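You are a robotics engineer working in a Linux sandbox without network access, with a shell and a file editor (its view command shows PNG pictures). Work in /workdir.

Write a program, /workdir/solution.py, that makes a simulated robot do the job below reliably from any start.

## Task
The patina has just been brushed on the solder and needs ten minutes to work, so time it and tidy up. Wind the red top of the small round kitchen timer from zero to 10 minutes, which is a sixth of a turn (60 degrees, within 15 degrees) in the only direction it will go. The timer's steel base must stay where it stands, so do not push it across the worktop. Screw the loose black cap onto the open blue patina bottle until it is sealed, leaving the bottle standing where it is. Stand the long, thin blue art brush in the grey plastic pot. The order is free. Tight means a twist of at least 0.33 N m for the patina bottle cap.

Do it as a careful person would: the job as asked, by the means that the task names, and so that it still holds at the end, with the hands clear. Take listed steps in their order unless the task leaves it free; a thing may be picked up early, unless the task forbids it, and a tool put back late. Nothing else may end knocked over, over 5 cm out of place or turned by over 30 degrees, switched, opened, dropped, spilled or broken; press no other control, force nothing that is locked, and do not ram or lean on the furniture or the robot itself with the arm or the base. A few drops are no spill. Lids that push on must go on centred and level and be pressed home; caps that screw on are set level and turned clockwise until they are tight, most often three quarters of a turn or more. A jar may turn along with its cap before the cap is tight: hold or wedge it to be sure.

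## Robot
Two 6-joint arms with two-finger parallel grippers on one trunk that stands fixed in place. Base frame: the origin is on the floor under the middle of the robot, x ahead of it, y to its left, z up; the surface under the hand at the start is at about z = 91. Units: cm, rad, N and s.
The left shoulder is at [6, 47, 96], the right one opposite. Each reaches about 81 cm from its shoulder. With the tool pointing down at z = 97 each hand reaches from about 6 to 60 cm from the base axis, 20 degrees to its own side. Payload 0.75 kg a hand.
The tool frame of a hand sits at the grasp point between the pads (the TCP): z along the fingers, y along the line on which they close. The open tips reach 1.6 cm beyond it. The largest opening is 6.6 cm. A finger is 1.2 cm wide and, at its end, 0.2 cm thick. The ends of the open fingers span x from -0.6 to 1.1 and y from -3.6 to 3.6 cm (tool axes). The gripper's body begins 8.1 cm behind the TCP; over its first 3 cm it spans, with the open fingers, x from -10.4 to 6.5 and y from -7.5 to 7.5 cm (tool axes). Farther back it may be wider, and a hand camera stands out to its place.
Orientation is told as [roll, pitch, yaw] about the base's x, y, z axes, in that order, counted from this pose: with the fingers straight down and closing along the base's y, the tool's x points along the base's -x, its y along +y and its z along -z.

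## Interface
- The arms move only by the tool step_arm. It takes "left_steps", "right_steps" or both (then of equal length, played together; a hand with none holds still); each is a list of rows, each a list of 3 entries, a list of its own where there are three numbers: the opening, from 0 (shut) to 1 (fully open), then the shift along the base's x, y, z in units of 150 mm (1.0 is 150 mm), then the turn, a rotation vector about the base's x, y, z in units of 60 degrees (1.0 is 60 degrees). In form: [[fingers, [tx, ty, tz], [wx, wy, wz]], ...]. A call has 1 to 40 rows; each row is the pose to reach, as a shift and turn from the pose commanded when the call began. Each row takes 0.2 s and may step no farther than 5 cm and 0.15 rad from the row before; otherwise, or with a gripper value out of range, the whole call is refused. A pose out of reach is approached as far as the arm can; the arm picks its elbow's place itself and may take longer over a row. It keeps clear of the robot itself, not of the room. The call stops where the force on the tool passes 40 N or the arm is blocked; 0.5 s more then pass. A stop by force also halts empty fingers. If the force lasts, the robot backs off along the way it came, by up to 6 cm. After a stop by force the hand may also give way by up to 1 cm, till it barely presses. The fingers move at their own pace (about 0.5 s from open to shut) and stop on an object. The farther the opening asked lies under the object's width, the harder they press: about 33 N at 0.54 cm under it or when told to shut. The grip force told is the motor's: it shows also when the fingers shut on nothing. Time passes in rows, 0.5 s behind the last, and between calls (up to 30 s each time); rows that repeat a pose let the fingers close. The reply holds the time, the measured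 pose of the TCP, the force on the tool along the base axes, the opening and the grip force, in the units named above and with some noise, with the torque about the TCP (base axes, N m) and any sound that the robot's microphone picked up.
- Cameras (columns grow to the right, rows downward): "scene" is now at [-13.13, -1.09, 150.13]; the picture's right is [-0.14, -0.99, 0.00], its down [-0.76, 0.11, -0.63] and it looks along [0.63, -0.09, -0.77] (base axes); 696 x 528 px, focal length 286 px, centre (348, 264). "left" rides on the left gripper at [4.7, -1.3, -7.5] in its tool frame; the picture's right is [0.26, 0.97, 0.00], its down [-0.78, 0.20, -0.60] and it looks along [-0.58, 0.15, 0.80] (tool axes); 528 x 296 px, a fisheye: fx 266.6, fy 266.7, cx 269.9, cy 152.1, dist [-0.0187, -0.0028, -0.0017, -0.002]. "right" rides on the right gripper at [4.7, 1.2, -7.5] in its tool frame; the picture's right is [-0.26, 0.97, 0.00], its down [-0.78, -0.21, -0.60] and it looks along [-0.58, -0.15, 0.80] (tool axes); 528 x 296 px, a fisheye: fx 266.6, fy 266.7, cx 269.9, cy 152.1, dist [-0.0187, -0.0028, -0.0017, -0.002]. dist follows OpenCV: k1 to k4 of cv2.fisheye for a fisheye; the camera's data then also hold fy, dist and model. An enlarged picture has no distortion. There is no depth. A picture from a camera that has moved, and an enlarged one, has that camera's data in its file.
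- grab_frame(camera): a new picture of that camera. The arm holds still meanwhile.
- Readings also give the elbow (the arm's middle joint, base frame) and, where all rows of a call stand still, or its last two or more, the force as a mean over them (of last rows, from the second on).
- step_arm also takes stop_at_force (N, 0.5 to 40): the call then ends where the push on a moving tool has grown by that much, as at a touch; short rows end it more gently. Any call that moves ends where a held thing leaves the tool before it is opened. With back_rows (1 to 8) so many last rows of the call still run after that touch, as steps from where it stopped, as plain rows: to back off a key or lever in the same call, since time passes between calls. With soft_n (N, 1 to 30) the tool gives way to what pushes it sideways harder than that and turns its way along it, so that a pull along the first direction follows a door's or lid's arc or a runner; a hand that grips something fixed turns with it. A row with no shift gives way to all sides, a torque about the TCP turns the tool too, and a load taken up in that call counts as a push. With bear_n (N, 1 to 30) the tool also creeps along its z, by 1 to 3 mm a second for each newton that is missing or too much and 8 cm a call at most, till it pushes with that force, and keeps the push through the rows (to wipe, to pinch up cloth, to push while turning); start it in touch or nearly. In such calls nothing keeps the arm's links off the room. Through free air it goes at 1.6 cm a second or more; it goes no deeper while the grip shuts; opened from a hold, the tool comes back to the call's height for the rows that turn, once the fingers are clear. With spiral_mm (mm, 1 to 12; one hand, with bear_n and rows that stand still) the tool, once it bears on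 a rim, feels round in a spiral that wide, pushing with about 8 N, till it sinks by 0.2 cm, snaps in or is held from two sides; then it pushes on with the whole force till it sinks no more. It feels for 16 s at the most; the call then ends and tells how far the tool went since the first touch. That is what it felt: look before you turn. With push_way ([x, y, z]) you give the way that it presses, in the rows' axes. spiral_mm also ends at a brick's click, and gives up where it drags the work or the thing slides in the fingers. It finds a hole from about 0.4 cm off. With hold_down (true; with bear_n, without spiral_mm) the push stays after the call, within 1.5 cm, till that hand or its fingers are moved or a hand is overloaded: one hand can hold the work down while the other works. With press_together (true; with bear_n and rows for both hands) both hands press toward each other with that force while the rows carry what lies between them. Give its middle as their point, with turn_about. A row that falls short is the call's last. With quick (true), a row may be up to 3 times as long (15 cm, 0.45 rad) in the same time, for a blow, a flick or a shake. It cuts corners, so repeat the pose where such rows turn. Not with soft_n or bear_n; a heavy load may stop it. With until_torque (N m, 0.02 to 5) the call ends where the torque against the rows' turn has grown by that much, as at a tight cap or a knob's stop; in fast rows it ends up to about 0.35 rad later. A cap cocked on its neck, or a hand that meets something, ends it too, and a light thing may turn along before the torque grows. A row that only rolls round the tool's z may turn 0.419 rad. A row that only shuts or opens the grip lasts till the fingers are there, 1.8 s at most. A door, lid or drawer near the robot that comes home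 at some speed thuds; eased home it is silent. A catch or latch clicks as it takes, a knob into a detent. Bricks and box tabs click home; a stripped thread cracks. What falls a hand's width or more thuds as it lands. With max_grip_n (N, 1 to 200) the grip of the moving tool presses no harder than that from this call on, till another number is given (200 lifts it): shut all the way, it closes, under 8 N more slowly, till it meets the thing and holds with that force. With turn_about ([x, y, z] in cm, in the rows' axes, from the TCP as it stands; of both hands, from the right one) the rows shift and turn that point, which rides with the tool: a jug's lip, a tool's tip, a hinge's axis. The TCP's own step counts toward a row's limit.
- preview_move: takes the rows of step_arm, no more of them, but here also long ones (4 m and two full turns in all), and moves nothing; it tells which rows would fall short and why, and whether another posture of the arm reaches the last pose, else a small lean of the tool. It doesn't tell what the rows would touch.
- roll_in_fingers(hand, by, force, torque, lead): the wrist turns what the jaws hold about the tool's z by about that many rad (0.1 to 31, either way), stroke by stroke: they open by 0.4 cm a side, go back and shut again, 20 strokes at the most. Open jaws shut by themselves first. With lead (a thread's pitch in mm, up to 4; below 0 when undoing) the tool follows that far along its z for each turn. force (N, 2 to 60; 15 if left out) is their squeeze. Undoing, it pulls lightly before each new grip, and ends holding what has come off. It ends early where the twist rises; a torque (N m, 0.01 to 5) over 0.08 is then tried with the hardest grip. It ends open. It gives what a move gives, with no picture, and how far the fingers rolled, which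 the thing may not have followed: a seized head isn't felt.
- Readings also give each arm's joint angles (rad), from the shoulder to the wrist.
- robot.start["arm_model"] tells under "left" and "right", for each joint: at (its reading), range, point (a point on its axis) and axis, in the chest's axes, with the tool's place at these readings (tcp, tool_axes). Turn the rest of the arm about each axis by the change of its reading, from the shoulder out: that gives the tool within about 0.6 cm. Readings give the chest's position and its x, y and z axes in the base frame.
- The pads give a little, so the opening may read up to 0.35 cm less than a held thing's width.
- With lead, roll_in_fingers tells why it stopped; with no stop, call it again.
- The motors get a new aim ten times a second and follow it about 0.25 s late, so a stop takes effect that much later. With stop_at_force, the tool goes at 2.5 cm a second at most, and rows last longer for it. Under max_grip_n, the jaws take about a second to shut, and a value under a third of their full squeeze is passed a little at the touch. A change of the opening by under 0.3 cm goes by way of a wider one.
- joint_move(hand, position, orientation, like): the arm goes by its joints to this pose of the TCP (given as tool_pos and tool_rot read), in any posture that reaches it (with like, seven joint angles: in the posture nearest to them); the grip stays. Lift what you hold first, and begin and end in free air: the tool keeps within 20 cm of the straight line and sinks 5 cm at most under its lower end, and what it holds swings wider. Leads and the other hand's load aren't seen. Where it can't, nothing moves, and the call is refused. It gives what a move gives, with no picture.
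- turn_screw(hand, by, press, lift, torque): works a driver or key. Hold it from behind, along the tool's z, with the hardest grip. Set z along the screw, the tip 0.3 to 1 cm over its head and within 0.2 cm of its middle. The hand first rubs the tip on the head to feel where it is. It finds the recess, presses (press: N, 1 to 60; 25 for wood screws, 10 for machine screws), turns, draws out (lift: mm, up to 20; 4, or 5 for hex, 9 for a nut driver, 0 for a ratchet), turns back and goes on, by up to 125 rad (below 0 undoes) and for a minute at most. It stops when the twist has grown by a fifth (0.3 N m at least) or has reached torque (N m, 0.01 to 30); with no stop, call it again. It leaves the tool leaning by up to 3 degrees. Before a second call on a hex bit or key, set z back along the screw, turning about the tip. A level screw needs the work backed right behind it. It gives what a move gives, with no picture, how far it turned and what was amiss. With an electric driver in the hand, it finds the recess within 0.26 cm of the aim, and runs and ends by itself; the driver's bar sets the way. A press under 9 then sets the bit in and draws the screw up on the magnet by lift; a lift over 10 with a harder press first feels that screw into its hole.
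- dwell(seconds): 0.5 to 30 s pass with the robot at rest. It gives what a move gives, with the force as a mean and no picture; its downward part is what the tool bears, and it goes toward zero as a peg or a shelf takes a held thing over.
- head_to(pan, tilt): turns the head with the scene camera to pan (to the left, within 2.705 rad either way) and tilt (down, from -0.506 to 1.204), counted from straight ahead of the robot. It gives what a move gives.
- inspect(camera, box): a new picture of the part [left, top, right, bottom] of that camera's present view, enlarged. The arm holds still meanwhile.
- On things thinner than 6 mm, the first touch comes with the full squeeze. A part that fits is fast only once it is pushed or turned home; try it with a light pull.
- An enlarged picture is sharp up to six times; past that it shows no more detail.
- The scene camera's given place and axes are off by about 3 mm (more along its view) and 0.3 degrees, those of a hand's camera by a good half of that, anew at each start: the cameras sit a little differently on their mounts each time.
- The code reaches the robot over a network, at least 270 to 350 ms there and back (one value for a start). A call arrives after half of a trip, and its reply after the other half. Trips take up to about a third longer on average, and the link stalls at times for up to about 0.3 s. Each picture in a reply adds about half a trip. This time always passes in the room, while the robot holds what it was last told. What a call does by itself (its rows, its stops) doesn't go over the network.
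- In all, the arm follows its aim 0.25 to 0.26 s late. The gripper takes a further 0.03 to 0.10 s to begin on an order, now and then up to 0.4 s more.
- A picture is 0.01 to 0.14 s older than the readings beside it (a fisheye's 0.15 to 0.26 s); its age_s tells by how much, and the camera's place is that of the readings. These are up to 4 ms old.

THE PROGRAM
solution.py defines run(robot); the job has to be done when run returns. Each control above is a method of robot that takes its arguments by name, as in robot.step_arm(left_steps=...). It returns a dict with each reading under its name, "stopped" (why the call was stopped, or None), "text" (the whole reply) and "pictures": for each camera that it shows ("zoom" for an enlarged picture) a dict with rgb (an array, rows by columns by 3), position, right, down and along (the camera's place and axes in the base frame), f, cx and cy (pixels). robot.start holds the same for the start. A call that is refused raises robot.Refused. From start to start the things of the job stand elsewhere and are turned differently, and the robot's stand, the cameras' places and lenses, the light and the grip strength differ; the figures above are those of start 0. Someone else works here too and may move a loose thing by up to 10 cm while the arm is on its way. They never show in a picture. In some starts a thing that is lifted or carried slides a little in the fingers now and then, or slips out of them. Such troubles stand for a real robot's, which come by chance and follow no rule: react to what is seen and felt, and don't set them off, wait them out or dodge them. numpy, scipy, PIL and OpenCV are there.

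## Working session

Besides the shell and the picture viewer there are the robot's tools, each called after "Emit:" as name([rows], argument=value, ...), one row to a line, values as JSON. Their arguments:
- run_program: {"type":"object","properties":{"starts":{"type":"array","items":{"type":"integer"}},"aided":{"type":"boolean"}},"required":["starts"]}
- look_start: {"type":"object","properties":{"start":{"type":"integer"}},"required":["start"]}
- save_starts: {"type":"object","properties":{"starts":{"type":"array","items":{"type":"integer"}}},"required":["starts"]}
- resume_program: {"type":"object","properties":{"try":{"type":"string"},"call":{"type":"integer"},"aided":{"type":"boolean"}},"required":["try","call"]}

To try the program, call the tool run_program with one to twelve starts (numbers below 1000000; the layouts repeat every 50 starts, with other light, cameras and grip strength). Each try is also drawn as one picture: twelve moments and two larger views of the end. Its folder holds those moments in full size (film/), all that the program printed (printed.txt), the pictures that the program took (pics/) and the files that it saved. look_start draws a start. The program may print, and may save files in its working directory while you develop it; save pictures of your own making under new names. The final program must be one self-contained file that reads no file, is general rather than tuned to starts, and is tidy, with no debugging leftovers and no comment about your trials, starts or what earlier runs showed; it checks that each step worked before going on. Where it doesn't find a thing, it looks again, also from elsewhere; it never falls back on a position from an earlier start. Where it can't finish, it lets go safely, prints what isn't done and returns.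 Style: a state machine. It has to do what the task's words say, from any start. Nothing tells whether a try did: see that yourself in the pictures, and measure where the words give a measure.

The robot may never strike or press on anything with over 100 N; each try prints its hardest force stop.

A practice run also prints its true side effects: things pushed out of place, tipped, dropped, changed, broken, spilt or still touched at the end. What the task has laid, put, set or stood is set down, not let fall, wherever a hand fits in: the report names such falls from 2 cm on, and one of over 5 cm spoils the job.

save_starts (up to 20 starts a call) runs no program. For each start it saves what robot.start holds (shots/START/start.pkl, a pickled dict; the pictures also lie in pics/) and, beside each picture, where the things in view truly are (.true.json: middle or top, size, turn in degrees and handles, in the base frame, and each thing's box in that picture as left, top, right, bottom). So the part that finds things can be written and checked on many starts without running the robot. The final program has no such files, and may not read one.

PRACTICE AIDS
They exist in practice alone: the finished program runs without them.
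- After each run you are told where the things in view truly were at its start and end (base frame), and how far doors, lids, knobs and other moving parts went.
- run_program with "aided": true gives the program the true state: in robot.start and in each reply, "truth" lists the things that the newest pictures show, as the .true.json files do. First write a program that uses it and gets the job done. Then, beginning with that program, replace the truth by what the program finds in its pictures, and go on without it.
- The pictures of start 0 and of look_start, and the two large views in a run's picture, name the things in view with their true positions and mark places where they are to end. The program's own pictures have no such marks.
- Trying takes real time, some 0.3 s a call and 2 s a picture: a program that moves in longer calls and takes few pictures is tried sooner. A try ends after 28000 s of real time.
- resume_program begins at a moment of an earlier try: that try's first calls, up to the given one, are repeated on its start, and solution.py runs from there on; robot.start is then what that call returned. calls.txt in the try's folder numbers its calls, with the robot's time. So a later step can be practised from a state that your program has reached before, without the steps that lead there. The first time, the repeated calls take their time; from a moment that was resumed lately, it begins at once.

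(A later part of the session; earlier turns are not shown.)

```bash
cd /workdir && cat src/arm.py; sed -n 338,352p src/job.py
```

```text
from things import *  # DEV

# ---------------------------------------------------------------- moving the arms

SHIFT_UNIT, TURN_UNIT = 15.0, np.pi / 3
JOINT_STIFFNESS = np.array([220.0, 250.0, 220.0, 80.0, 80.0, 20.0])
OFFSET_SPREAD = np.array([0.02, 0.02, 0.025, 0.04, 0.04, 0.04, 0.8, 0.6, 0.6])
STRAIGHT_ELBOW = np.pi / 2 - UPPER_ARM_ELEVATION
FLAT_CLUTTER = 0.6
GRIP_WIDTHS = {"cap": (2.6, 3.4), "bottle": (4.4, 5.5), "brush": (0.2, 1.2), "timer": (5.7, 6.5)}
FINGER_BALLS = [(0.3, 0.2, 0.9, 0.7), (0.15, 0.5, -1.0, 1.2), (0.0, 0.9, -3.3, 2.1), (0.0, 1.3, -5.5, 2.6)]
BODY_BALLS = [(0, y, -8.8, 3.1) for y in (-5.2, -1.8, 1.8, 5.2)] + [
    (-0.7, 0, -12, 3.6), (0, 0, -16, 3.6), (-5, 0, -12.5, 2.2), (-8.8, 0, -12, 3.2)]


class Setback(Exception):
    """A step did not work out."""


class OutOfReach(Setback):
    """A move was not made."""


class Moved(Setback):
    """A thing is no longer where it was seen."""


class Rig:
    """The robot, its latest readings, what the head sees, and what stands in the arms' way."""

    def __init__(self, robot):
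        self.robot = robot
        self.readings = robot.start
        self.worktop = WorktopMap()
        self.overview = None
        self.obstacles = {}
        self.arms = {hand: Arm(self, hand) for hand in SIDE}

    def call(self, name, **arguments):
        try:
            reply = getattr(self.robot, name)(**arguments)
        except self.robot.Refused as refusal:
            raise OutOfReach(f"{name} was refused: {refusal}") from refusal
        if "left_tool_pos" in reply:
            self.readings = reply
        trace_call(self, name, arguments, reply)  # DEV
        return reply

    @contextmanager
    def supposing(self, name, xy, bulk):
        """Lets plans be made as if a thing stood at xy."""
        real = self.obstacles
        self.obstacles = {**real, name: (xy, bulk)}
        try:
            yield
        finally:
            self.obstacles = real

    def picture(self, camera):
        return View(self.call("grab_frame", camera=camera)["pictures"][camera])

    def enlarge(self, camera, view, point, half):
        """An enlarged picture, 2 * half of the view's pixels in size, centred on a point."""
        middle = np.clip(view.project(point), half, view.size - half)
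        box = [int(round(v)) for v in (*(middle - half), *(middle + half))]
        return View(self.call("inspect", camera=camera, box=box)["pictures"]["zoom"])

    def close_up(self, point, half_width=56.0):
        view = self.overview
        return self.enlarge("scene", view, point, half_width * view.size / view.size[0])


class Arm:
    """One arm. Goals are true poses; the errors of its joint readings are learnt from its camera."""

    def __init__(self, rig, hand):
        self.rig, self.hand = rig, hand
        self.fitted_mount = fit_mount(rig.picture(hand), hand)
        self.aim = self.read
        self.opening = FULL_OPENING
        self.offsets = np.zeros(9)
        self.sightings = []
        self.friction = np.zeros((2, 6))
        self.load = np.zeros((0, 4))
        self.way_out = None
        self.supposed = None

    def reading(self, name):
        return np.array(self.rig.readings[f"{self.hand}_{name}"], float)

    @property
    def mount(self):
        return self.fitted_mount or CAMERA_MOUNT[self.hand]

    @property
    def read(self):
        axes = Rotation.from_euler("xyz", self.reading("tool_rot")).as_matrix() @ DOWN
        return Pose(self.reading("tool_pos"), axes)

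    @property
    def joints(self):
        return np.delete(self.reading("joint angles"), 2)

    @property
    def width(self):
        return float(self.reading("gripper_width"))

    @property
    def pose(self):
        return self.pose_at(self.joints).shifted(self.read.p - arm_points(self.hand, self.joints)[2].p)

    def pose_at(self, q):
        return arm_points(self.hand, q + self.offsets[:6])[2].shifted(self.offsets[6:])

    def postures(self, pose):
        return [wrap(q - self.offsets[:6]) for q in postures(self.hand, pose.shifted(-self.offsets[6:]))]

    def posture_near(self, pose, near):
        q = min(self.postures(pose), key=lambda q: np.abs(q - near).sum(), default=None)
        if q is None or np.abs(q - near).max() > 0.8:
            raise OutOfReach(f"the {self.hand} hand cannot reach {np.round(pose.p, 1)}")
        return q

    # ------------------------------------------------------------ seeing

    def look(self):
        """Takes a picture and, if it shows enough worktop, learns where the hand truly is."""
        view = self.rig.picture(self.hand)
        if self.fitted_mount is None and self.width > FULL_OPENING - 0.06:
            self.fitted_mount = fit_mount(view, self.hand)
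        before = self.pose  # DEV
        view.pose = self.pose @ self.mount
        if self.rig.worktop.locate(view):
            rounding = self.read.p - arm_points(self.hand, self.joints)[2].p
            self.learn(self.joints, (view.pose @ self.mount.inv()).shifted(-rounding))
        trace("   look", self.hand, self.pose.p - before.p, np.degrees(rotvec(self.pose.R @ before.R.T)), getattr(self.rig.worktop, "info", 0))  # DEV
        return view

    def learn(self, q, true):
        self.sightings = [s for s in self.sightings if np.abs(s[0] - q).max() > 0.1][-9:] + [(q, true)]
        weights = [1.0] * (len(self.sightings) - 1) + [6.0]

        def misfit(offsets):
            self.offsets = offsets
            errors = [offsets / OFFSET_SPREAD]
            for weight, (angles, seen) in zip(weights, self.sightings):
                pose = self.pose_at(angles)
                errors += [weight * (pose.p - seen.p) / 0.15, weight * rotvec(pose.R @ seen.R.T) / 0.007]
            return np.concatenate(errors)

        self.offsets = least_squares(misfit, self.offsets, x_scale=OFFSET_SPREAD, method="lm").x

    def zoom(self, view, point, half=85):
        """An enlarged picture round a point of the view that the hand has just taken."""
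        zoom = self.rig.enlarge(self.hand, view, point, half)
        zoom.pose = view.pose @ view.told.inv() @ zoom.told
        return zoom

    # ------------------------------------------------------------ keeping clear

    def balls(self, q, width):
        """Balls (x, y, z, radius) round the fingers, and round the rest of the arm."""
        elbow, wrist, tool = arm_points(self.hand, q + self.offsets[:6])
        hand = np.array([(x, side * (width / 2 + y), z, r) for x, y, z, r in FINGER_BALLS for side in (-1, 1)]
                        + [(5.0, CAMERA_MOUNT[self.hand].p[1], -8.4, 1.6)] + BODY_BALLS)
        links = np.vstack([np.linspace(wrist, elbow, 7), np.linspace(elbow, shoulder(self.hand), 7)[1:4]])
        balls = np.column_stack([np.vstack([tool(hand[:, :3]), links]) + self.offsets[6:],
                                 np.append(hand[:, 3], [4.2] * len(links))])
        return balls[:2 * len(FINGER_BALLS)], balls[2 * len(FINGER_BALLS):]

    def clearance(self, q, width=None, touching=None, load=None):
        """The least gap to the worktop, the things on it and the other arm. Fingers may touch one thing."""
        fingers, body = self.balls(q, max(self.opening, self.width) if width is None else width)
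        if load is not None:
            body = np.vstack([body, np.column_stack([self.pose_at(q)(load[:, :3]), load[:, 3]])])
        whole = np.vstack([fingers, body])
        other = self.rig.arms[OTHER[self.hand]]
        others = other.balls(other.joints if other.supposed is None else other.supposed, other.width)
        gaps = [np.min(body[:, 2] - body[:, 3]) - TABLE_Z - FLAT_CLUTTER, ball_gap(whole, np.vstack(others))]
        for name, (xy, bulk) in self.rig.obstacles.items():
            gaps += [post_gap(body if name == touching else whole, xy, *size) for size in bulk]
        return min(gaps)

    def wrist_gap(self, q):
        """The gap between the block that stands out from the gripper and the forearm."""
        body = self.balls(q, 0.0)[1][len(BODY_BALLS):]
        return ball_gap(body[:1], body[2:6])

    def hides(self, q, points):
        """The share of the points that the arm, with its fingers shut, would hide from the head."""
        balls, head = np.vstack(self.balls(q, 0.0)), self.rig.overview.pose.p
        lines = [np.column_stack([np.linspace(point, head, 60), np.zeros(60)]) for point in points]
        return np.mean([ball_gap(line, balls) < 0 for line in lines])

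    def raised(self, q, height):
        """The posture with the shoulder drawn back until the fingers are this high."""
        offset = self.pose_at(q).p - shoulder(self.hand)
        distance = np.linalg.norm(offset)
        rise = np.arcsin(min((TABLE_Z + height - shoulder(self.hand)[2]) / distance, 0.85))
        lift = max(rise - np.arcsin(offset[2] / distance), 0.0)
        return np.array([q[0], max(q[1] - lift, JOINT_LOW[1] + 0.1), *q[2:]])

    # ------------------------------------------------------------ moving

    def send(self, aims, **options):
        """Plays commanded poses as rows."""
        aims = subdivide([self.aim] + list(aims), 4.5, 0.14)
        for first in range(0, len(aims), 21):
            rows = [[float(self.opening / FULL_OPENING), ((aim.p - self.aim.p) / SHIFT_UNIT).tolist(),
                     (rotvec(aim.R @ self.aim.R.T) / TURN_UNIT).tolist()] for aim in aims[first:first + 21]]
            self.aim = aims[first:first + 21][-1]
            stopped = self.rig.call("step_arm", **{f"{self.hand}_steps": rows}, **options)["stopped"]
            if stopped:
                self.aim = self.command(self.joints)
                raise Setback(stopped)

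    def command(self, q, sense=0.0, press=0.0):
        """The pose to command so that joints turning in this sense stop at q, bearing down by press N."""
        elbow, wrist, tool = arm_points(self.hand, q)
        outward = heading(-SIDE[self.hand] * q[0])
        r_elbow, r_wrist, r_tool = [(p - shoulder(self.hand)) @ outward for p in (elbow, wrist, tool.p)]
        backward = [3, 6 + 0.45 * r_wrist + 0.3 * r_tool, 6 + 0.3 * (r_tool - r_elbow), 3, 4, 2]
        trail = np.array([backward, [-2, 2, 0, -2, -3, -3]]) / 1000 + self.friction
        share = (1 + sense) / 2
        q_aim = q - (1 - share) * trail[0] - share * trail[1]
        if press:
            lever = np.array([arm_points(self.hand, q + step)[2].p[2] - tool.p[2] for step in np.eye(6) * 0.01])
            q_aim = q_aim - press * lever / JOINT_STIFFNESS
        return arm_points(self.hand, q_aim)[2]

    def follow(self, path, hold=1, press=0.0):
        """Goes through joint angles, leading each joint by what its friction holds it back."""
        aims, last, sense = [], self.joints, np.zeros(6)
        for q in path:
            moving = np.abs(q - last) > 0.0012
            sense = np.where(moving, np.sign(q - last), sense)
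            last = np.where(moving, q, last)
            aims.append(self.command(q, sense, press))
        self.send(aims + aims[-1:] * hold + [self.command(path[-1], 0.0, press)])
        trace_follow(self, path, sense, press, hold, None)  # DEV
        return sense

    def glide(self, goals, pace=1.0, swing=0.1, hold=3, free=True, press=0.0):
        """Goes in straight lines through true poses, pace cm and swing rad a row; free of contact or not."""
        path = [self.joints]
        for pose in subdivide([self.pose] + list(goals), pace, swing):
            path.append(self.posture_near(pose, path[-1]))
        sense = self.follow(path[1:], hold, press)
        if free:
            miss = np.clip(self.joints - path[-1], -0.008, 0.008)
            self.friction += 0.35 * miss * np.array([sense < 0, sense > 0])

    def settle(self, goal, tolerance=0.12, tries=4):
        for _ in range(tries):
            distance, angle = self.pose.gap(goal)
            if distance < tolerance and angle < 0.015:
                break
            self.glide([goal])

    def relax(self):
        """Stops pushing and twisting."""
        self.send([self.command(self.joints)])

    def grip(self, width, force=200):
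        self.opening = width
        self.send([self.aim] * 2, max_grip_n=force)

    def squeeze(self, name, force=200):
        self.grip(0, force)
        trace("squeeze", name, self.width, self.reading("grip_force"))  # DEV
        if not GRIP_WIDTHS[name][0] < self.width < GRIP_WIDTHS[name][1]:
            raise Setback(f"the fingers closed to {self.width:.1f} cm, not on the {name}")

    def hop_to(self, q):
        aim = self.command(q)
        stopped = self.rig.call("joint_move", hand=self.hand, position=aim.p.tolist(), like=np.insert(q, 2, 0).tolist(),
                                orientation=Rotation.from_matrix(aim.R @ DOWN).as_euler("xyz").tolist())["stopped"]
        self.aim = self.command(self.joints) if stopped else aim
        if stopped:
            raise Setback(stopped)

    def swing_to(self, q, longest=1.2):
        """Goes straight through the joint angles to q, in hops that keep off the straight wrist."""
        hops = np.linspace(self.joints, q, int(np.abs(q - self.joints)[:5].max() / longest) + 2)[1:-1]
        try:
            for hop in [hop for hop in hops if abs(hop[4]) > 0.15] + [q]:
                self.hop_to(hop)
        except OutOfReach:
            trace("hop refused", longest, self.joints, hop)  # DEV
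            if longest < 0.1:
                raise
            self.swing_to(q, longest / 2)

    def ease_to(self, q):
        change = np.abs(q - self.joints).max()
        if change > 0.03:
            self.follow(np.linspace(self.joints, q, int(change / 0.05) + 2)[1:])

    def fly_over(self, q):
        """Rises and swings to a posture high above q, by a way that is clear."""
        routes = []
        for height in (21, 28, 36):
            start, end = self.raised(self.joints, height), self.raised(q, height)
            gap = min(self.clearance(step, load=self.load) for step in np.linspace(start, end, 30))
            routes.append((min(gap, 3.5), -height, start, end))
        gap, _, start, end = max(routes, key=lambda route: route[:2])
        if gap < 0.5:
            raise Setback(f"the {self.hand} arm has no clear way")
        self.ease_to(start)
        self.swing_to(end)

    def withdraw(self):
        """Backs out of the thing at hand."""
        way_out, self.way_out = self.way_out, None
        if way_out is not None:
            for share in (1.0, 0.7, 0.4):
                with suppress(OutOfReach):
                    self.glide([Pose(self.pose(share * way_out), self.pose.R)], pace=1.5, hold=1, free=False)
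                    break

    def park(self):
        """Goes out of the head's sight of the worktop."""
        self.withdraw()
        q = postures(self.hand, Pose([25, 55 * SIDE[self.hand], 120], DOWN))[0]
        if np.abs(q - self.joints).max() > 0.1:
            self.fly_over(q)


def subdivide(poses, pace, swing):
    """The poses after the first, with more between them so that no step is too long."""
    steps = []
    for a, b in zip(poses, poses[1:]):
        distance, angle = a.gap(b)
        count = max(1, int(np.ceil(max(distance / pace, angle / swing))))
        steps += [a.toward(b, (i + 1) / count) for i in range(count)]
    return steps


def ball_gap(some, others):
    distances = np.linalg.norm(some[:, None, :3] - others[None, :, :3], axis=-1)
    return np.min(distances - some[:, None, 3] - others[None, :, 3])


def post_gap(balls, xy, radius, height):
    """The least gap between balls and an upright cylinder on the worktop."""
    outside = np.maximum(np.linalg.norm(balls[:, :2] - xy, axis=1) - radius, 0)
    return np.min(np.hypot(outside, np.maximum(balls[:, 2] - TABLE_Z - height, 0)) - balls[:, 3])
                if arm.opening == 0:
                    arm.grip(min(arm.width + 2.0, FULL_OPENING))
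                arm.park()
        return State.SURVEY

    # ------------------------------------------------------------ taking hold

    def approach(self, plan, opening=None):
        """Brings the hand to the plan's first pose and gives its picture from there."""
        arm = plan.arm
        if opening is not None and opening != arm.opening:
            arm.grip(opening)
        arm.fly_over(plan.path[0])
        arm.look()
        self.scene.check_unmoved()
```

Emit:
run_program(starts=[413,420,401,402,423,424,427,428,429,430,432,436])

```text
start 413: the program ran to its end; ended at 335 s after 228 calls; force stops 0; side effects: none; picture: runs/042_start413/film.png
truly, at the start (base frame, cm): timer dial middle [28.2, 1.4, 95.8], turned to 0.0 degrees (shut 0.0, open 355.0); patina bottle middle [44.2, -6.2, 98.4], turned -170.0 degrees; patina brush middle [63.0, 38.5, 91.5], turned -2.0 degrees; brush pot top [43.5, 12.7, 91.4], turned -10.0 degrees; kitchen timer middle [28.2, 1.4, 92.7], turned -20.0 degrees; brush pot middle [43.5, 12.7, 96.0], turned -10.0 degrees; patina bottle cap middle [37.0, -25.0, 91.8], turned -90.0 degrees; heart suncatcher middle [54.3, 17.0, 91.2], turned -82.0 degrees; leaf suncatcher middle [56.9, 28.4, 91.2], turned -96.0 degrees; supply unit drawer middle [46.4, 13.0, 78.8], slid to 0.0 (shut 0.0, open 47.5)
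truly, at the end (base frame, cm): timer dial middle [28.4, 1.4, 95.8], turned to 60.0 degrees (shut 0.0, open 355.0); patina bottle middle [43.5, -6.5, 98.4], turned -174.0 degrees; patina brush middle [44.7, 10.0, 101.3], turned -68.0 degrees; brush pot top [43.5, 12.7, 91.4], turned -10.0 degrees; kitchen timer middle [28.4, 1.4, 92.7], turned -21.0 degrees; grinder switch middle [50.9, 74.4, 95.7], turned to -7.0 degrees (shut -7.0, open 7.0)
truly, parts that move: timer dial turns from 0 (shut) to 355 (open) degrees: 0 at the start, 0 to 61.9 on the way, 60 at the end; supply unit drawer slides from 0 (shut) to 475 (open) mm: 0 at the start, 0 to 0 on the way, 0 at the end; grinder switch turns from -7 (shut) to 7 (open) degrees: -7 at the start, -7 to -7 on the way, -7 at the end; towel unit drawer slides from 0 (shut) to 475 (open) mm: 0 at the start, 0 to 0 on the way, 0 at the end; spray trigger turns from 0 (shut) to 20 (open) degrees: -0 at the start, -0 to -0 on the way, -0 at the end; light box power button slides from 0 (shut) to 2 (open) mm: -0 at the start, -0 to -0 on the way, -0 at the end; diamond bit turns from 0 (shut) to 360 (open) degrees: 0 at the start, 0 to 0 on the way, 0 at the end; top tool unit drawer slides from 0 (shut) to 475 (open) mm: 0 at the start, 0 to 0 on the way, 0 at the end
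The cap is tight at 0.62 N m

start 420: the program ran to its end; ended at 371 s after 262 calls; force stops 0; side effects: none; picture: runs/042_start420/film.png
truly, at the start (base frame, cm): timer dial middle [47.5, -4.9, 95.8], turned to 0.0 degrees (shut 0.0, open 355.0); patina bottle middle [41.8, -26.4, 98.4], turned -53.0 degrees; patina brush middle [63.0, 28.5, 91.5], turned -2.0 degrees; brush pot top [27.1, 7.7, 91.4], turned 16.0 degrees; kitchen timer middle [47.5, -4.9, 92.7], turned -61.0 degrees; patina bottle cap middle [37.0, -35.0, 91.8], turned -90.0 degrees; grinder switch middle [50.9, 64.4, 95.7], turned to -7.0 degrees (shut -7.0, open 7.0); brush pot middle [27.1, 7.7, 96.0], turned 16.0 degrees; blue glass with a burr middle [58.5, 71.5, 100.1], turned -80.0 degrees; top tool unit drawer middle [46.2, 53.0, 78.5], slid to 0.0 (shut 0.0, open 47.5); light box middle [64.5, 44.0, 92.1], turned 0.0 degrees
truly, at the end (base frame, cm): timer dial middle [47.5, -5.0, 95.8], turned to 58.0 degrees (shut 0.0, open 355.0); patina bottle middle [41.3, -26.7, 98.4], turned -62.0 degrees; patina brush middle [28.3, 5.0, 101.3], turned -66.0 degrees; kitchen timer middle [47.5, -5.0, 92.7], turned -65.0 degrees; patina bottle cap middle [41.3, -26.7, 105.4], turned 25.0 degrees; grinder switch middle [50.9, 64.4, 95.7], turned to -7.0 degrees (shut -7.0, open 7.0); blue glass with a burr middle [58.5, 71.5, 100.1], turned -80.0 degrees
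truly, parts that move: timer dial turns from 0 (shut) to 355 (open) degrees: 0 at the start, 0 to 59.5 on the way, 58 at the end; grinder switch turns from -7 (shut) to 7 (open) degrees: -7 at the start, -7 to -7 on the way, -7 at the end; top tool unit drawer slides from 0 (shut) to 475 (open) mm: 0 at the start, 0 to 0 on the way, 0 at the end; towel unit drawer slides from 0 (shut) to 475 (open) mm: 0 at the start, 0 to 0 on the way, 0 at the end; supply unit drawer slides from 0 (shut) to 475 (open) mm: 0 at the start, 0 to 0 on the way, 0 at the end; spray trigger turns from 0 (shut) to 20 (open) degrees: -0 at the start, -0 to -0 on the way, -0 at the end; light box power button slides from 0 (shut) to 2 (open) mm: -0 at the start, -0 to -0 on the way, -0 at the end; diamond bit turns from 0 (shut) to 360 (open) degrees: 0 at the start, 0 to 0 on the way, 0 at the end
The cap is tight at 0.63 N m

start 401: the program ran to its end; ended at 327 s after 229 calls; force stops 0; side effects: none; picture: runs/042_start401/film.png
truly, at the start (base frame, cm): timer dial middle [43.3, 1.8, 95.8], turned to 0.0 degrees (shut 0.0, open 355.0); patina bottle middle [30.4, -15.2, 98.4], turned 90.0 degrees; patina brush middle [56.1, 40.3, 91.5], turned 178.0 degrees; brush pot top [33.9, 34.5, 91.4], turned 90.0 degrees; kitchen timer middle [43.3, 1.8, 92.7], turned -168.0 degrees; brush pot middle [33.9, 34.5, 96.0], turned 90.0 degrees; patina bottle cap middle [37.0, -25.0, 91.8], turned -90.0 degrees; heart suncatcher middle [54.3, 17.0, 91.2], turned -82.0 degrees; leaf suncatcher middle [56.9, 28.5, 91.2], turned -96.0 degrees; supply unit drawer middle [46.4, 13.0, 78.8], slid to 0.0 (shut 0.0, open 47.5)
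truly, at the end (base frame, cm): timer dial middle [43.2, 2.0, 95.8], turned to 64.5 degrees (shut 0.0, open 355.0); patina bottle middle [30.1, -15.2, 98.4], turned 84.0 degrees; patina brush middle [35.2, 31.8, 101.3], turned -63.0 degrees; brush pot top [33.9, 34.5, 91.4], turned 90.0 degrees; kitchen timer middle [43.2, 2.0, 92.7], turned -165.0 degrees; brush pot middle [33.9, 34.5, 96.0], turned 90.0 degrees; grinder switch middle [50.9, 74.4, 95.7], turned to -7.0 degrees (shut -7.0, open 7.0); patina bottle cap middle [30.1, -15.2, 105.4], turned 37.0 degrees
truly, parts that move: timer dial turns from 0 (shut) to 355 (open) degrees: 0 at the start, 0 to 66.1 on the way, 64.5 at the end; supply unit drawer slides from 0 (shut) to 475 (open) mm: 0 at the start, 0 to 0 on the way, 0 at the end; grinder switch turns from -7 (shut) to 7 (open) degrees: -7 at the start, -7 to -7 on the way, -7 at the end; towel unit drawer slides from 0 (shut) to 475 (open) mm: 0 at the start, 0 to 0 on the way, 0 at the end; spray trigger turns from 0 (shut) to 20 (open) degrees: -0 at the start, -0 to -0 on the way, -0 at the end; top tool unit drawer slides from 0 (shut) to 475 (open) mm: 0 at the start, 0 to 0 on the way, 0 at the end; light box power button slides from 0 (shut) to 2 (open) mm: -0 at the start, -0 to -0 on the way, -0 at the end; second tool unit drawer slides from 0 (shut) to 475 (open) mm: 0 at the start, 0 to 0 on the way, 0 at the end
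The cap is tight at 0.56 N m
PICK_BRUSH: the brush is not where it was

start 402: the program ran to its end; ended at 318 s after 217 calls; force stops 0; side effects: none; picture: runs/042_start402/film.png
truly, at the start (base frame, cm): timer dial middle [44.8, 5.1, 95.8], turned to 0.0 degrees (shut 0.0, open 355.0); patina bottle middle [42.0, -7.5, 98.4], turned 2.0 degrees; patina brush middle [63.0, 38.5, 91.5], turned -2.0 degrees; brush pot top [37.8, 21.3, 91.4], turned -36.0 degrees; kitchen timer middle [44.8, 5.1, 92.7], turned -176.0 degrees; brush pot middle [37.8, 21.3, 96.0], turned -36.0 degrees; patina bottle cap middle [37.0, -25.0, 91.8], turned -90.0 degrees; heart suncatcher middle [54.3, 17.0, 91.2], turned -82.0 degrees; leaf suncatcher middle [56.9, 28.5, 91.2], turned -96.0 degrees; supply unit drawer middle [46.4, 13.0, 78.8], slid to 0.0 (shut 0.0, open 47.5); bluebird suncatcher middle [66.3, -58.2, 92.3], turned -88.0 degrees
truly, at the end (base frame, cm): timer dial middle [44.8, 5.4, 95.8], turned to 61.0 degrees (shut 0.0, open 355.0); patina bottle middle [41.8, -7.6, 98.4], turned -3.0 degrees; patina brush middle [38.7, 18.5, 101.3], turned -73.0 degrees; brush pot top [37.8, 21.3, 91.4], turned -35.0 degrees; kitchen timer middle [44.8, 5.4, 92.7], turned -177.0 degrees; grinder switch middle [50.9, 74.4, 95.7], turned to -7.0 degrees (shut -7.0, open 7.0); brush pot middle [37.8, 21.3, 96.0], turned -35.0 degrees
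truly, parts that move: timer dial turns from 0 (shut) to 355 (open) degrees: 0 at the start, 0 to 68.1 on the way, 61 at the end; supply unit drawer slides from 0 (shut) to 475 (open) mm: 0 at the start, 0 to 0 on the way, 0 at the end; grinder switch turns from -7 (shut) to 7 (open) degrees: -7 at the start, -7 to -7 on the way, -7 at the end; towel unit drawer slides from 0 (shut) to 475 (open) mm: 0 at the start, 0 to 0 on the way, 0 at the end; spray trigger turns from 0 (shut) to 20 (open) degrees: -0 at the start, -0 to -0 on the way, -0 at the end; top tool unit drawer slides from 0 (shut) to 475 (open) mm: 0 at the start, 0 to 0 on the way, 0 at the end; light box power button slides from 0 (shut) to 2 (open) mm: -0 at the start, -0 to -0 on the way, -0 at the end; diamond bit turns from 0 (shut) to 360 (open) degrees: 0 at the start, 0 to 0 on the way, 0 at the end
The cap is tight at 0.55 N m

start 423: the program ran to its end; ended at 325 s after 228 calls; force stops 0; side effects: none; picture: runs/042_start423/film.png
truly, at the start (base frame, cm): timer dial middle [51.5, 8.2, 95.8], turned to 0.0 degrees (shut 0.0, open 355.0); patina bottle middle [40.4, -13.4, 98.4], turned -13.0 degrees; patina brush middle [54.4, 45.3, 91.5], turned 1.0 degrees; brush pot top [34.6, 20.8, 91.4], turned -13.0 degrees; kitchen timer middle [51.5, 8.2, 92.7], turned -64.0 degrees; brush pot middle [34.6, 20.8, 96.0], turned -13.0 degrees; patina bottle cap middle [37.0, -20.0, 91.8], turned -90.0 degrees; heart suncatcher middle [54.3, 22.0, 91.2], turned -82.0 degrees; leaf suncatcher middle [56.9, 33.4, 91.2], turned -96.0 degrees; supply unit drawer middle [46.4, 18.0, 78.8], slid to 0.0 (shut 0.0, open 47.5); towel unit drawer middle [46.4, -22.0,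 78.8], slid to 0.0 (shut 0.0, open 47.5)
truly, at the end (base frame, cm): timer dial middle [51.6, 8.6, 95.8], turned to 58.3 degrees (shut 0.0, open 355.0); patina bottle middle [40.1, -13.5, 98.4], turned -22.0 degrees; patina brush middle [35.9, 18.1, 101.3], turned -65.0 degrees; brush pot top [34.6, 20.8, 91.4], turned -13.0 degrees; kitchen timer middle [51.6, 8.6, 92.7], turned -67.0 degrees; brush pot middle [34.6, 20.8, 96.0], turned -13.0 degrees; grinder switch middle [50.9, 79.4, 95.7], turned to -7.0 degrees (shut -7.0, open 7.0)
truly, parts that move: timer dial turns from 0 (shut) to 355 (open) degrees: 0 at the start, 0 to 65.8 on the way, 58.3 at the end; supply unit drawer slides from 0 (shut) to 475 (open) mm: 0 at the start, 0 to 0 on the way, 0 at the end; towel unit drawer slides from 0 (shut) to 475 (open) mm: 0 at the start, 0 to 0 on the way, 0 at the end; grinder switch turns from -7 (shut) to 7 (open) degrees: -7 at the start, -7 to -7 on the way, -7 at the end; mixer tap spout turns from 0 (shut) to 60 (open) degrees: 0 at the start, 0 to 0 on the way, 0 at the end; spray trigger turns from 0 (shut) to 20 (open) degrees: -0 at the start, -0 to -0 on the way, -0 at the end; top tool unit drawer slides from 0 (shut) to 475 (open) mm: 0 at the start, 0 to 0 on the way, 0 at the end; light box power button slides from 0 (shut) to 2 (open) mm: -0 at the start, -0 to -0 on the way, -0 at the end
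The cap is tight at 0.55 N m

start 424: the program ran to its end; ended at 320 s after 228 calls; force stops 0; side effects: none; picture: runs/042_start424/film.png
truly, at the start (base frame, cm): timer dial middle [50.2, 9.7, 95.8], turned to 0.0 degrees (shut 0.0, open 355.0); patina bottle middle [37.8, -5.2, 98.4], turned 167.0 degrees; patina brush middle [63.0, 43.5, 91.5], turned -2.0 degrees; brush pot top [27.4, 24.7, 91.4], turned -103.0 degrees; kitchen timer middle [50.2, 9.7, 92.7], turned 5.0 degrees; brush pot middle [27.4, 24.7, 96.0], turned -103.0 degrees; patina bottle cap middle [37.0, -20.0, 91.8], turned -90.0 degrees; heart suncatcher middle [54.3, 22.0, 91.2], turned -82.0 degrees; leaf suncatcher middle [56.9, 33.4, 91.2], turned -96.0 degrees; supply unit drawer middle [46.4, 18.0, 78.8], slid to 0.0 (shut 0.0, open 47.5); towel unit drawer middle [46.4, -22.0, 78.8], slid to 0.0 (shut 0.0, open 47.5)
truly, at the end (base frame, cm): timer dial middle [50.1, 9.8, 95.8], turned to 56.7 degrees (shut 0.0, open 355.0); patina bottle middle [37.3, -5.4, 98.4], turned 159.0 degrees; patina brush middle [28.0, 21.7, 101.3], turned -75.0 degrees; brush pot top [27.4, 24.7, 91.4], turned -103.0 degrees; kitchen timer middle [50.1, 9.8, 92.7], turned 0.0 degrees; brush pot middle [27.4, 24.7, 96.0], turned -103.0 degrees; grinder switch middle [50.9, 79.4, 95.7], turned to -7.0 degrees (shut -7.0, open 7.0)
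truly, parts that move: timer dial turns from 0 (shut) to 355 (open) degrees: 0 at the start, 0 to 64.6 on the way, 56.7 at the end; supply unit drawer slides from 0 (shut) to 475 (open) mm: 0 at the start, 0 to 0 on the way, 0 at the end; towel unit drawer slides from 0 (shut) to 475 (open) mm: 0 at the start, 0 to 0 on the way, 0 at the end; grinder switch turns from -7 (shut) to 7 (open) degrees: -7 at the start, -7 to -7 on the way, -7 at the end; spray trigger turns from 0 (shut) to 20 (open) degrees: -0 at the start, -0 to -0 on the way, -0 at the end; top tool unit drawer slides from 0 (shut) to 475 (open) mm: 0 at the start, 0 to 0 on the way, 0 at the end; light box power button slides from 0 (shut) to 2 (open) mm: -0 at the start, -0 to -0 on the way, -0 at the end; diamond bit turns from 0 (shut) to 360 (open) degrees: 0 at the start, 0 to 0 on the way, 0 at the end
The cap is tight at 0.62 N m

start 427: the program ran to its end; ended at 333 s after 231 calls; force stops 0; side effects: none; picture: runs/042_start427/film.png
truly, at the start (base frame, cm): timer dial middle [44.0, 11.1, 95.8], turned to 0.0 degrees (shut 0.0, open 355.0); patina bottle middle [28.0, -20.7, 98.4], turned -138.0 degrees; patina brush middle [63.0, 38.5, 91.5], turned -2.0 degrees; brush pot top [29.7, 22.3, 91.4], turned -60.0 degrees; kitchen timer middle [44.0, 11.1, 92.7], turned -20.0 degrees; brush pot middle [29.7, 22.3, 96.0], turned -60.0 degrees; patina bottle cap middle [37.0, -25.0, 91.8], turned -90.0 degrees; heart suncatcher middle [54.3, 17.0, 91.2], turned -82.0 degrees; leaf suncatcher middle [56.9, 28.4, 91.2], turned -96.0 degrees; supply unit drawer middle [46.4, 13.0, 78.8], slid to 0.0 (shut 0.0, open 47.5)
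truly, at the end (base frame, cm): timer dial middle [44.0, 11.2, 95.8], turned to 59.7 degrees (shut 0.0, open 355.0); patina bottle middle [28.1, -20.6, 98.4], turned -165.0 degrees; patina brush middle [31.7, 20.1, 101.3], turned -50.0 degrees; brush pot top [29.7, 22.3, 91.4], turned -60.0 degrees; kitchen timer middle [44.0, 11.2, 92.7], turned -21.0 degrees; patina bottle cap middle [28.1, -20.6, 105.4], turned 77.0 degrees; grinder switch middle [50.9, 74.4, 95.7], turned to -7.0 degrees (shut -7.0, open 7.0); brush pot middle [29.7, 22.3, 96.0], turned -60.0 degrees
truly, parts that move: timer dial turns from 0 (shut) to 355 (open) degrees: 0 at the start, 0 to 68 on the way, 59.7 at the end; supply unit drawer slides from 0 (shut) to 475 (open) mm: 0 at the start, 0 to 0 on the way, 0 at the end; towel unit drawer slides from 0 (shut) to 475 (open) mm: 0 at the start, 0 to 0 on the way, 0 at the end; grinder switch turns from -7 (shut) to 7 (open) degrees: -7 at the start, -7 to -7 on the way, -7 at the end; spray trigger turns from 0 (shut) to 20 (open) degrees: -0 at the start, -0 to -0 on the way, -0 at the end; top tool unit drawer slides from 0 (shut) to 475 (open) mm: 0 at the start, 0 to 0 on the way, 0 at the end; light box power button slides from 0 (shut) to 2 (open) mm: -0 at the start, -0 to -0 on the way, -0 at the end; diamond bit turns from 0 (shut) to 360 (open) degrees: 0 at the start, 0 to 0 on the way, 0 at the end
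The cap is tight at 0.61 N m

start 428: the program ran to its end; ended at 345 s after 234 calls; force stops 0; side effects: none; picture: runs/042_start428/film.png
truly, at the start (base frame, cm): timer dial middle [40.4, -1.7, 95.8], turned to 0.0 degrees (shut 0.0, open 355.0); patina bottle middle [34.0, -11.5, 98.4], turned 60.0 degrees; patina brush middle [63.0, 33.5, 91.5], turned -2.0 degrees; brush pot top [40.2, 19.5, 91.4], turned -114.0 degrees; kitchen timer middle [40.4, -1.7, 92.7], turned -47.0 degrees; brush pot middle [40.2, 19.5, 96.0], turned -114.0 degrees; patina bottle cap middle [37.0, -30.0, 91.8], turned -90.0 degrees; heart suncatcher middle [54.3, 12.0, 91.2], turned -82.0 degrees; leaf suncatcher middle [56.9, 23.4, 91.2], turned -96.0 degrees; supply unit drawer middle [46.4, 8.0, 78.8], slid to 0.0 (shut 0.0, open 47.5)
truly, at the end (base frame, cm): timer dial middle [40.3, -1.7, 95.8], turned to 60.1 degrees (shut 0.0, open 355.0); patina bottle middle [33.8, -11.7, 98.4], turned 54.0 degrees; patina brush middle [42.8, 18.1, 101.3], turned -21.0 degrees; brush pot top [40.2, 19.5, 91.4], turned -114.0 degrees; kitchen timer middle [40.3, -1.7, 92.7], turned -49.0 degrees; grinder switch middle [50.9, 69.4, 95.7], turned to -7.0 degrees (shut -7.0, open 7.0); blue glass with a burr middle [58.6, 76.5, 100.1], turned -80.0 degrees
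truly, parts that move: timer dial turns from 0 (shut) to 355 (open) degrees: 0 at the start, 0 to 61.8 on the way, 60.1 at the end; supply unit drawer slides from 0 (shut) to 475 (open) mm: 0 at the start, 0 to 0 on the way, 0 at the end; towel unit drawer slides from 0 (shut) to 475 (open) mm: 0 at the start, 0 to 0 on the way, 0 at the end; grinder switch turns from -7 (shut) to 7 (open) degrees: -7 at the start, -7 to -7 on the way, -7 at the end; top tool unit drawer slides from 0 (shut) to 475 (open) mm: 0 at the start, 0 to 0 on the way, 0 at the end; spray trigger turns from 0 (shut) to 20 (open) degrees: -0 at the start, -0 to -0 on the way, -0 at the end; light box power button slides from 0 (shut) to 2 (open) mm: -0 at the start, -0 to -0 on the way, -0 at the end; diamond bit turns from 0 (shut) to 360 (open) degrees: 0 at the start, 0 to 0 on the way, 0 at the end
The cap is tight at 0.62 N m
PICK_BRUSH: the brush is not where it was

start 429: the program ran to its end; ended at 346 s after 244 calls; force stops 0; side effects: none; picture: runs/042_start429/film.png
truly, at the start (base frame, cm): timer dial middle [30.9, 6.5, 95.8], turned to 0.0 degrees (shut 0.0, open 355.0); patina bottle middle [43.8, -9.0, 98.4], turned 70.0 degrees; patina brush middle [63.0, 38.5, 91.5], turned -2.0 degrees; brush pot top [34.3, 26.5, 91.4], turned 95.0 degrees; kitchen timer middle [30.9, 6.5, 92.7], turned 164.0 degrees; brush pot middle [34.3, 26.5, 96.0], turned 95.0 degrees; patina bottle cap middle [37.0, -25.0, 91.8], turned -90.0 degrees; heart suncatcher middle [54.3, 17.0, 91.2], turned -82.0 degrees; leaf suncatcher middle [56.9, 28.5, 91.2], turned -96.0 degrees; supply unit drawer middle [46.4, 13.0, 78.8], slid to 0.0 (shut 0.0, open 47.5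)
truly, at the end (base frame, cm): timer dial middle [31.0, 6.6, 95.8], turned to 59.7 degrees (shut 0.0, open 355.0); patina bottle middle [43.1, -8.9, 98.4], turned 58.0 degrees; patina brush middle [35.9, 23.9, 101.3], turned -54.0 degrees; brush pot top [34.3, 26.5, 91.4], turned 95.0 degrees; kitchen timer middle [31.0, 6.6, 92.7], turned 162.0 degrees; brush pot middle [34.3, 26.5, 96.0], turned 95.0 degrees; grinder switch middle [50.9, 74.4, 95.7], turned to -7.0 degrees (shut -7.0, open 7.0)
truly, parts that move: timer dial turns from 0 (shut) to 355 (open) degrees: 0 at the start, 0 to 61.4 on the way, 59.7 at the end; supply unit drawer slides from 0 (shut) to 475 (open) mm: 0 at the start, 0 to 0 on the way, 0 at the end; towel unit drawer slides from 0 (shut) to 475 (open) mm: 0 at the start, 0 to 0 on the way, 0 at the end; grinder switch turns from -7 (shut) to 7 (open) degrees: -7 at the start, -7 to -7 on the way, -7 at the end; diamond bit turns from 0 (shut) to 360 (open) degrees: 0 at the start, 0 to 0 on the way, 0 at the end; top tool unit drawer slides from 0 (shut) to 475 (open) mm: 0 at the start, 0 to 0 on the way, 0 at the end; spray trigger turns from 0 (shut) to 20 (open) degrees: -0 at the start, -0 to -0 on the way, -0 at the end; light box power button slides from 0 (shut) to 2 (open) mm: -0 at the start, -0 to -0 on the way, -0 at the end
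The cap is tight at 0.67 N m
PICK_BRUSH: the brush is not where it was

start 430: the program ran to its end; ended at 379 s after 259 calls; force stops 0; side effects: none; picture: runs/042_start430/film.png
truly, at the start (base frame, cm): timer dial middle [41.5, 10.9, 95.8], turned to 0.0 degrees (shut 0.0, open 355.0); patina bottle middle [43.7, -24.6, 98.4], turned 31.0 degrees; patina brush middle [63.0, 38.5, 91.5], turned -2.0 degrees; brush pot top [30.0, 26.9, 91.4], turned 77.0 degrees; kitchen timer middle [41.5, 10.9, 92.7], turned -27.0 degrees; brush pot middle [30.0, 26.9, 96.0], turned 77.0 degrees; patina bottle cap middle [37.0, -25.0, 91.8], turned -90.0 degrees; heart suncatcher middle [54.3, 17.0, 91.2], turned -82.0 degrees; supply unit drawer middle [46.4, 13.0, 78.8], slid to 0.0 (shut 0.0, open 47.5); leaf suncatcher middle [56.9, 28.4, 91.2], turned -96.0 degrees
truly, at the end (base frame, cm): timer dial middle [41.6, 10.8, 95.8], turned to 59.7 degrees (shut 0.0, open 355.0); patina bottle middle [43.3, -24.8, 98.4], turned 29.0 degrees; patina brush middle [31.9, 24.6, 101.3], turned -47.0 degrees; brush pot top [30.0, 26.9, 91.4], turned 77.0 degrees; kitchen timer middle [41.6, 10.8, 92.7], turned -28.0 degrees; brush pot middle [30.0, 26.9, 96.0], turned 77.0 degrees; patina bottle cap middle [43.3, -24.8, 105.4], turned -9.0 degrees; grinder switch middle [50.9, 74.4, 95.7], turned to -7.0 degrees (shut -7.0, open 7.0)
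truly, parts that move: timer dial turns from 0 (shut) to 355 (open) degrees: 0 at the start, 0 to 67.5 on the way, 59.7 at the end; supply unit drawer slides from 0 (shut) to 475 (open) mm: 0 at the start, 0 to 0 on the way, 0 at the end; towel unit drawer slides from 0 (shut) to 475 (open) mm: 0 at the start, 0 to 0 on the way, 0 at the end; grinder switch turns from -7 (shut) to 7 (open) degrees: -7 at the start, -7 to -7 on the way, -7 at the end; spray trigger turns from 0 (shut) to 20 (open) degrees: -0 at the start, -0 to -0 on the way, -0 at the end; light box power button slides from 0 (shut) to 2 (open) mm: -0 at the start, -0 to -0 on the way, -0 at the end; top tool unit drawer slides from 0 (shut) to 475 (open) mm: 0 at the start, 0 to 0 on the way, 0 at the end; diamond bit turns from 0 (shut) to 360 (open) degrees: 0 at the start, 0 to 0 on the way, 0 at the end
The cap is tight at 0.57 N m

start 432: the program ran to its end; ended at 317 s after 216 calls; force stops 0; side effects: none; picture: runs/042_start432/film.png
truly, at the start (base frame, cm): timer dial middle [44.2, 5.5, 95.8], turned to 0.0 degrees (shut 0.0, open 355.0); patina bottle middle [30.1, -22.5, 98.4], turned 26.0 degrees; patina brush middle [68.0, 38.5, 91.5], turned -2.0 degrees; brush pot top [34.0, 25.9, 91.4], turned 80.0 degrees; kitchen timer middle [44.2, 5.5, 92.7], turned -62.0 degrees; brush pot middle [34.0, 25.9, 96.0], turned 80.0 degrees; patina bottle cap middle [42.0, -25.0, 91.8], turned -90.0 degrees; heart suncatcher middle [59.3, 17.0, 91.2], turned -82.0 degrees
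truly, at the end (base frame, cm): timer dial middle [44.2, 5.8, 95.8], turned to 61.7 degrees (shut 0.0, open 355.0); patina bottle middle [29.9, -22.6, 98.4], turned 23.0 degrees; patina brush middle [36.1, 23.8, 101.3], turned -49.0 degrees; brush pot top [34.0, 25.9, 91.4], turned 80.0 degrees; kitchen timer middle [44.2, 5.8, 92.7], turned -61.0 degrees; patina bottle cap middle [29.9, -22.6, 105.4], turned 18.0 degrees; brush pot middle [34.0, 25.9, 96.0], turned 80.0 degrees; grinder switch middle [55.9, 74.4, 95.7], turned to -7.0 degrees (shut -7.0, open 7.0)
truly, parts that move: timer dial turns from 0 (shut) to 355 (open) degrees: 0 at the start, 0 to 69.9 on the way, 61.7 at the end; grinder switch turns from -7 (shut) to 7 (open) degrees: -7 at the start, -7 to -7 on the way, -7 at the end; towel unit drawer slides from 0 (shut) to 475 (open) mm: 0 at the start, 0 to 0 on the way, 0 at the end; supply unit drawer slides from 0 (shut) to 475 (open) mm: 0 at the start, 0 to 0 on the way, 0 at the end; spray trigger turns from 0 (shut) to 20 (open) degrees: -0 at the start, -0 to -0 on the way, -0 at the end; top tool unit drawer slides from 0 (shut) to 475 (open) mm: 0 at the start, 0 to 0 on the way, 0 at the end; diamond bit turns from 0 (shut) to 360 (open) degrees: 0 at the start, 0 to 0 on the way, 0 at the end; light box power button slides from 0 (shut) to 2 (open) mm: -0 at the start, -0 to -0 on the way, -0 at the end
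The cap is tight at 0.56 N m

start 436: the program ran to its end; ended at 413 s after 266 calls; force stops 0; side effects: none; picture: runs/042_start436/film.png
truly, at the start (base frame, cm): timer dial middle [29.7, -8.3, 95.8], turned to 0.0 degrees (shut 0.0, open 355.0); patina bottle middle [33.0, -20.9, 98.4], turned 41.0 degrees; patina brush middle [63.0, 28.5, 91.5], turned -2.0 degrees; brush pot top [42.4, 17.3, 91.4], turned -105.0 degrees; kitchen timer middle [29.7, -8.3, 92.7], turned -106.0 degrees; patina bottle cap middle [37.0, -35.0, 91.8], turned -90.0 degrees; grinder switch middle [50.9, 64.4, 95.7], turned to -7.0 degrees (shut -7.0, open 7.0); brush pot middle [42.4, 17.3, 96.0], turned -105.0 degrees; blue glass with a burr middle [58.5, 71.5, 100.1], turned -80.0 degrees; top tool unit drawer middle [46.2, 53.0, 78.5], slid to 0.0 (shut 0.0, open 47.5); light box middle [64.5, 44.0, 92.1], turned 0.0 degrees; heart suncatcher middle [54.3, 7.0, 91.2], turned -82.0 degrees
truly, at the end (base frame, cm): timer dial middle [29.7, -8.3, 95.8], turned to 60.9 degrees (shut 0.0, open 355.0); patina bottle middle [32.6, -20.0, 98.4], turned 35.0 degrees; patina brush middle [43.1, 14.4, 101.3], turned -77.0 degrees; brush pot top [42.4, 17.3, 91.4], turned -104.0 degrees; kitchen timer middle [29.7, -8.3, 92.7], turned -106.0 degrees; grinder switch middle [50.9, 64.4, 95.7], turned to -7.0 degrees (shut -7.0, open 7.0); patina bottle cap middle [32.6, -20.0, 105.4], turned 36.0 degrees; blue glass with a burr middle [58.5, 71.5, 100.1], turned -80.0 degrees
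truly, parts that move: timer dial turns from 0 (shut) to 355 (open) degrees: 0 at the start, 0 to 62.7 on the way, 60.9 at the end; grinder switch turns from -7 (shut) to 7 (open) degrees: -7 at the start, -7 to -7 on the way, -7 at the end; top tool unit drawer slides from 0 (shut) to 475 (open) mm: 0 at the start, 0 to 0 on the way, 0 at the end; towel unit drawer slides from 0 (shut) to 475 (open) mm: 0 at the start, 0 to 0 on the way, 0 at the end; supply unit drawer slides from 0 (shut) to 475 (open) mm: 0 at the start, 0 to 0 on the way, 0 at the end; light box power button slides from 0 (shut) to 2 (open) mm: -0 at the start, -0 to -0 on the way, -0 at the end; spray trigger turns from 0 (shut) to 20 (open) degrees: -0 at the start, -0 to -0 on the way, -0 at the end
The cap is tight at 0.57 N m
PICK_BRUSH: the brush is not where it was
```

```bash
cd /workdir && ls runs/042_start427 | head; ls runs/042_start427/pics | wc -l; sed -n 1,140p runs/042_start427/calls.txt | cut -c1-150
```

```text
calls.txt
film
film.png
pics
printed.txt
solution.py
198
1 0.2 s grab_frame
2 1.1 s grab_frame
3 3.6 s joint_move
4 5.5 s joint_move
5 7.3 s joint_move
6 9.2 s joint_move
7 10.8 s head_to
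8 11.1 s grab_frame
9 11.6 s inspect
10 12.2 s inspect
11 12.7 s inspect
12 13.1 s inspect
13 13.6 s inspect
14 14.9 s inspect
15 15.4 s inspect
16 15.9 s inspect
17 16.5 s inspect
18 17.0 s inspect
19 17.5 s inspect
20 18.1 s inspect
21 20.5 s joint_move
22 20.9 s grab_frame
23 21.7 s inspect
24 23.6 s step_arm
25 25.6 s joint_move
26 26.0 s grab_frame
27 26.8 s grab_frame
28 27.3 s inspect
29 27.8 s inspect
30 30.8 s step_arm
31 31.2 s grab_frame
32 33.8 s step_arm
33 34.1 s grab_frame
34 37.2 s step_arm
35 39.0 s step_arm
36 41.0 s step_arm
37 42.5 s step_arm
38 44.6 s step_arm
39 44.9 s grab_frame
40 45.6 s inspect
41 49.8 s step_arm
42 51.8 s joint_move
43 52.1 s grab_frame
44 53.0 s grab_frame
45 55.4 s step_arm
46 55.7 s grab_frame
47 56.5 s inspect
48 57.1 s inspect
49 59.5 s step_arm
50 59.9 s grab_frame
51 60.6 s inspect
52 61.2 s inspect
53 63.2 s step_arm
54 65.1 s step_arm
55 66.9 s step_arm
56 68.7 s step_arm
57 72.0 s step_arm
58 72.3 s grab_frame
59 74.6 s step_arm
60 76.4 s step_arm
61 78.3 s step_arm
62 79.7 s step_arm
63 80.1 s grab_frame
64 83.0 s step_arm
65 83.3 s grab_frame
66 86.2 s step_arm
67 88.0 s step_arm
68 89.9 s step_arm
69 91.7 s step_arm
70 93.6 s step_arm
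71 94.6 s step_arm
72 96.9 s step_arm
73 102.0 s step_arm
74 103.2 s step_arm
75 105.3 s step_arm
76 107.1 s joint_move
77 108.8 s joint_move
78 109.2 s inspect
79 111.8 s joint_move
80 112.2 s grab_frame
81 115.1 s joint_move
82 115.5 s grab_frame
83 118.3 s joint_move
84 118.7 s grab_frame
85 119.2 s grab_frame
86 119.7 s inspect
87 120.2 s inspect
88 120.7 s inspect
89 123.0 s step_arm
90 123.3 s grab_frame
91 123.8 s inspect
92 126.8 s step_arm
93 128.6 s step_arm
94 130.5 s step_arm
95 132.9 s step_arm
96 134.2 s step_arm
97 134.5 s inspect
98 136.5 s joint_move
99 138.2 s joint_move
100 138.6 s grab_frame
101 139.4 s grab_frame
102 141.0 s step_arm
103 141.4 s grab_frame
104 144.2 s step_arm
105 146.1 s step_arm
106 146.4 s grab_frame
107 149.5 s step_arm
108 151.0 s step_arm
109 152.8 s step_arm
110 154.7 s step_arm
111 156.5 s step_arm
112 158.4 s step_arm
113 160.3 s step_arm
114 162.1 s step_arm
115 164.0 s step_arm
116 165.8 s step_arm
117 167.6 s step_arm
118 169.5 s step_arm
119 171.3 s step_arm
120 172.6 s step_arm
121 173.6 s step_arm
122 175.1 s step_arm
123 180.1 s step_arm
124 183.2 s step_arm
125 185.1 s step_arm
126 186.5 s step_arm
127 188.3 s step_arm
128 190.2 s step_arm
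129 192.1 s step_arm
130 193.5 s step_arm
131 194.9 s step_arm
132 196.4 s step_arm
133 197.8 s step_arm
134 199.3 s step_arm
135 200.3 s step_arm
136 202.2 s step_arm
137 207.2 s step_arm
138 208.4 s step_arm
139 210.5 s step_arm
140 212.2 s joint_move
```

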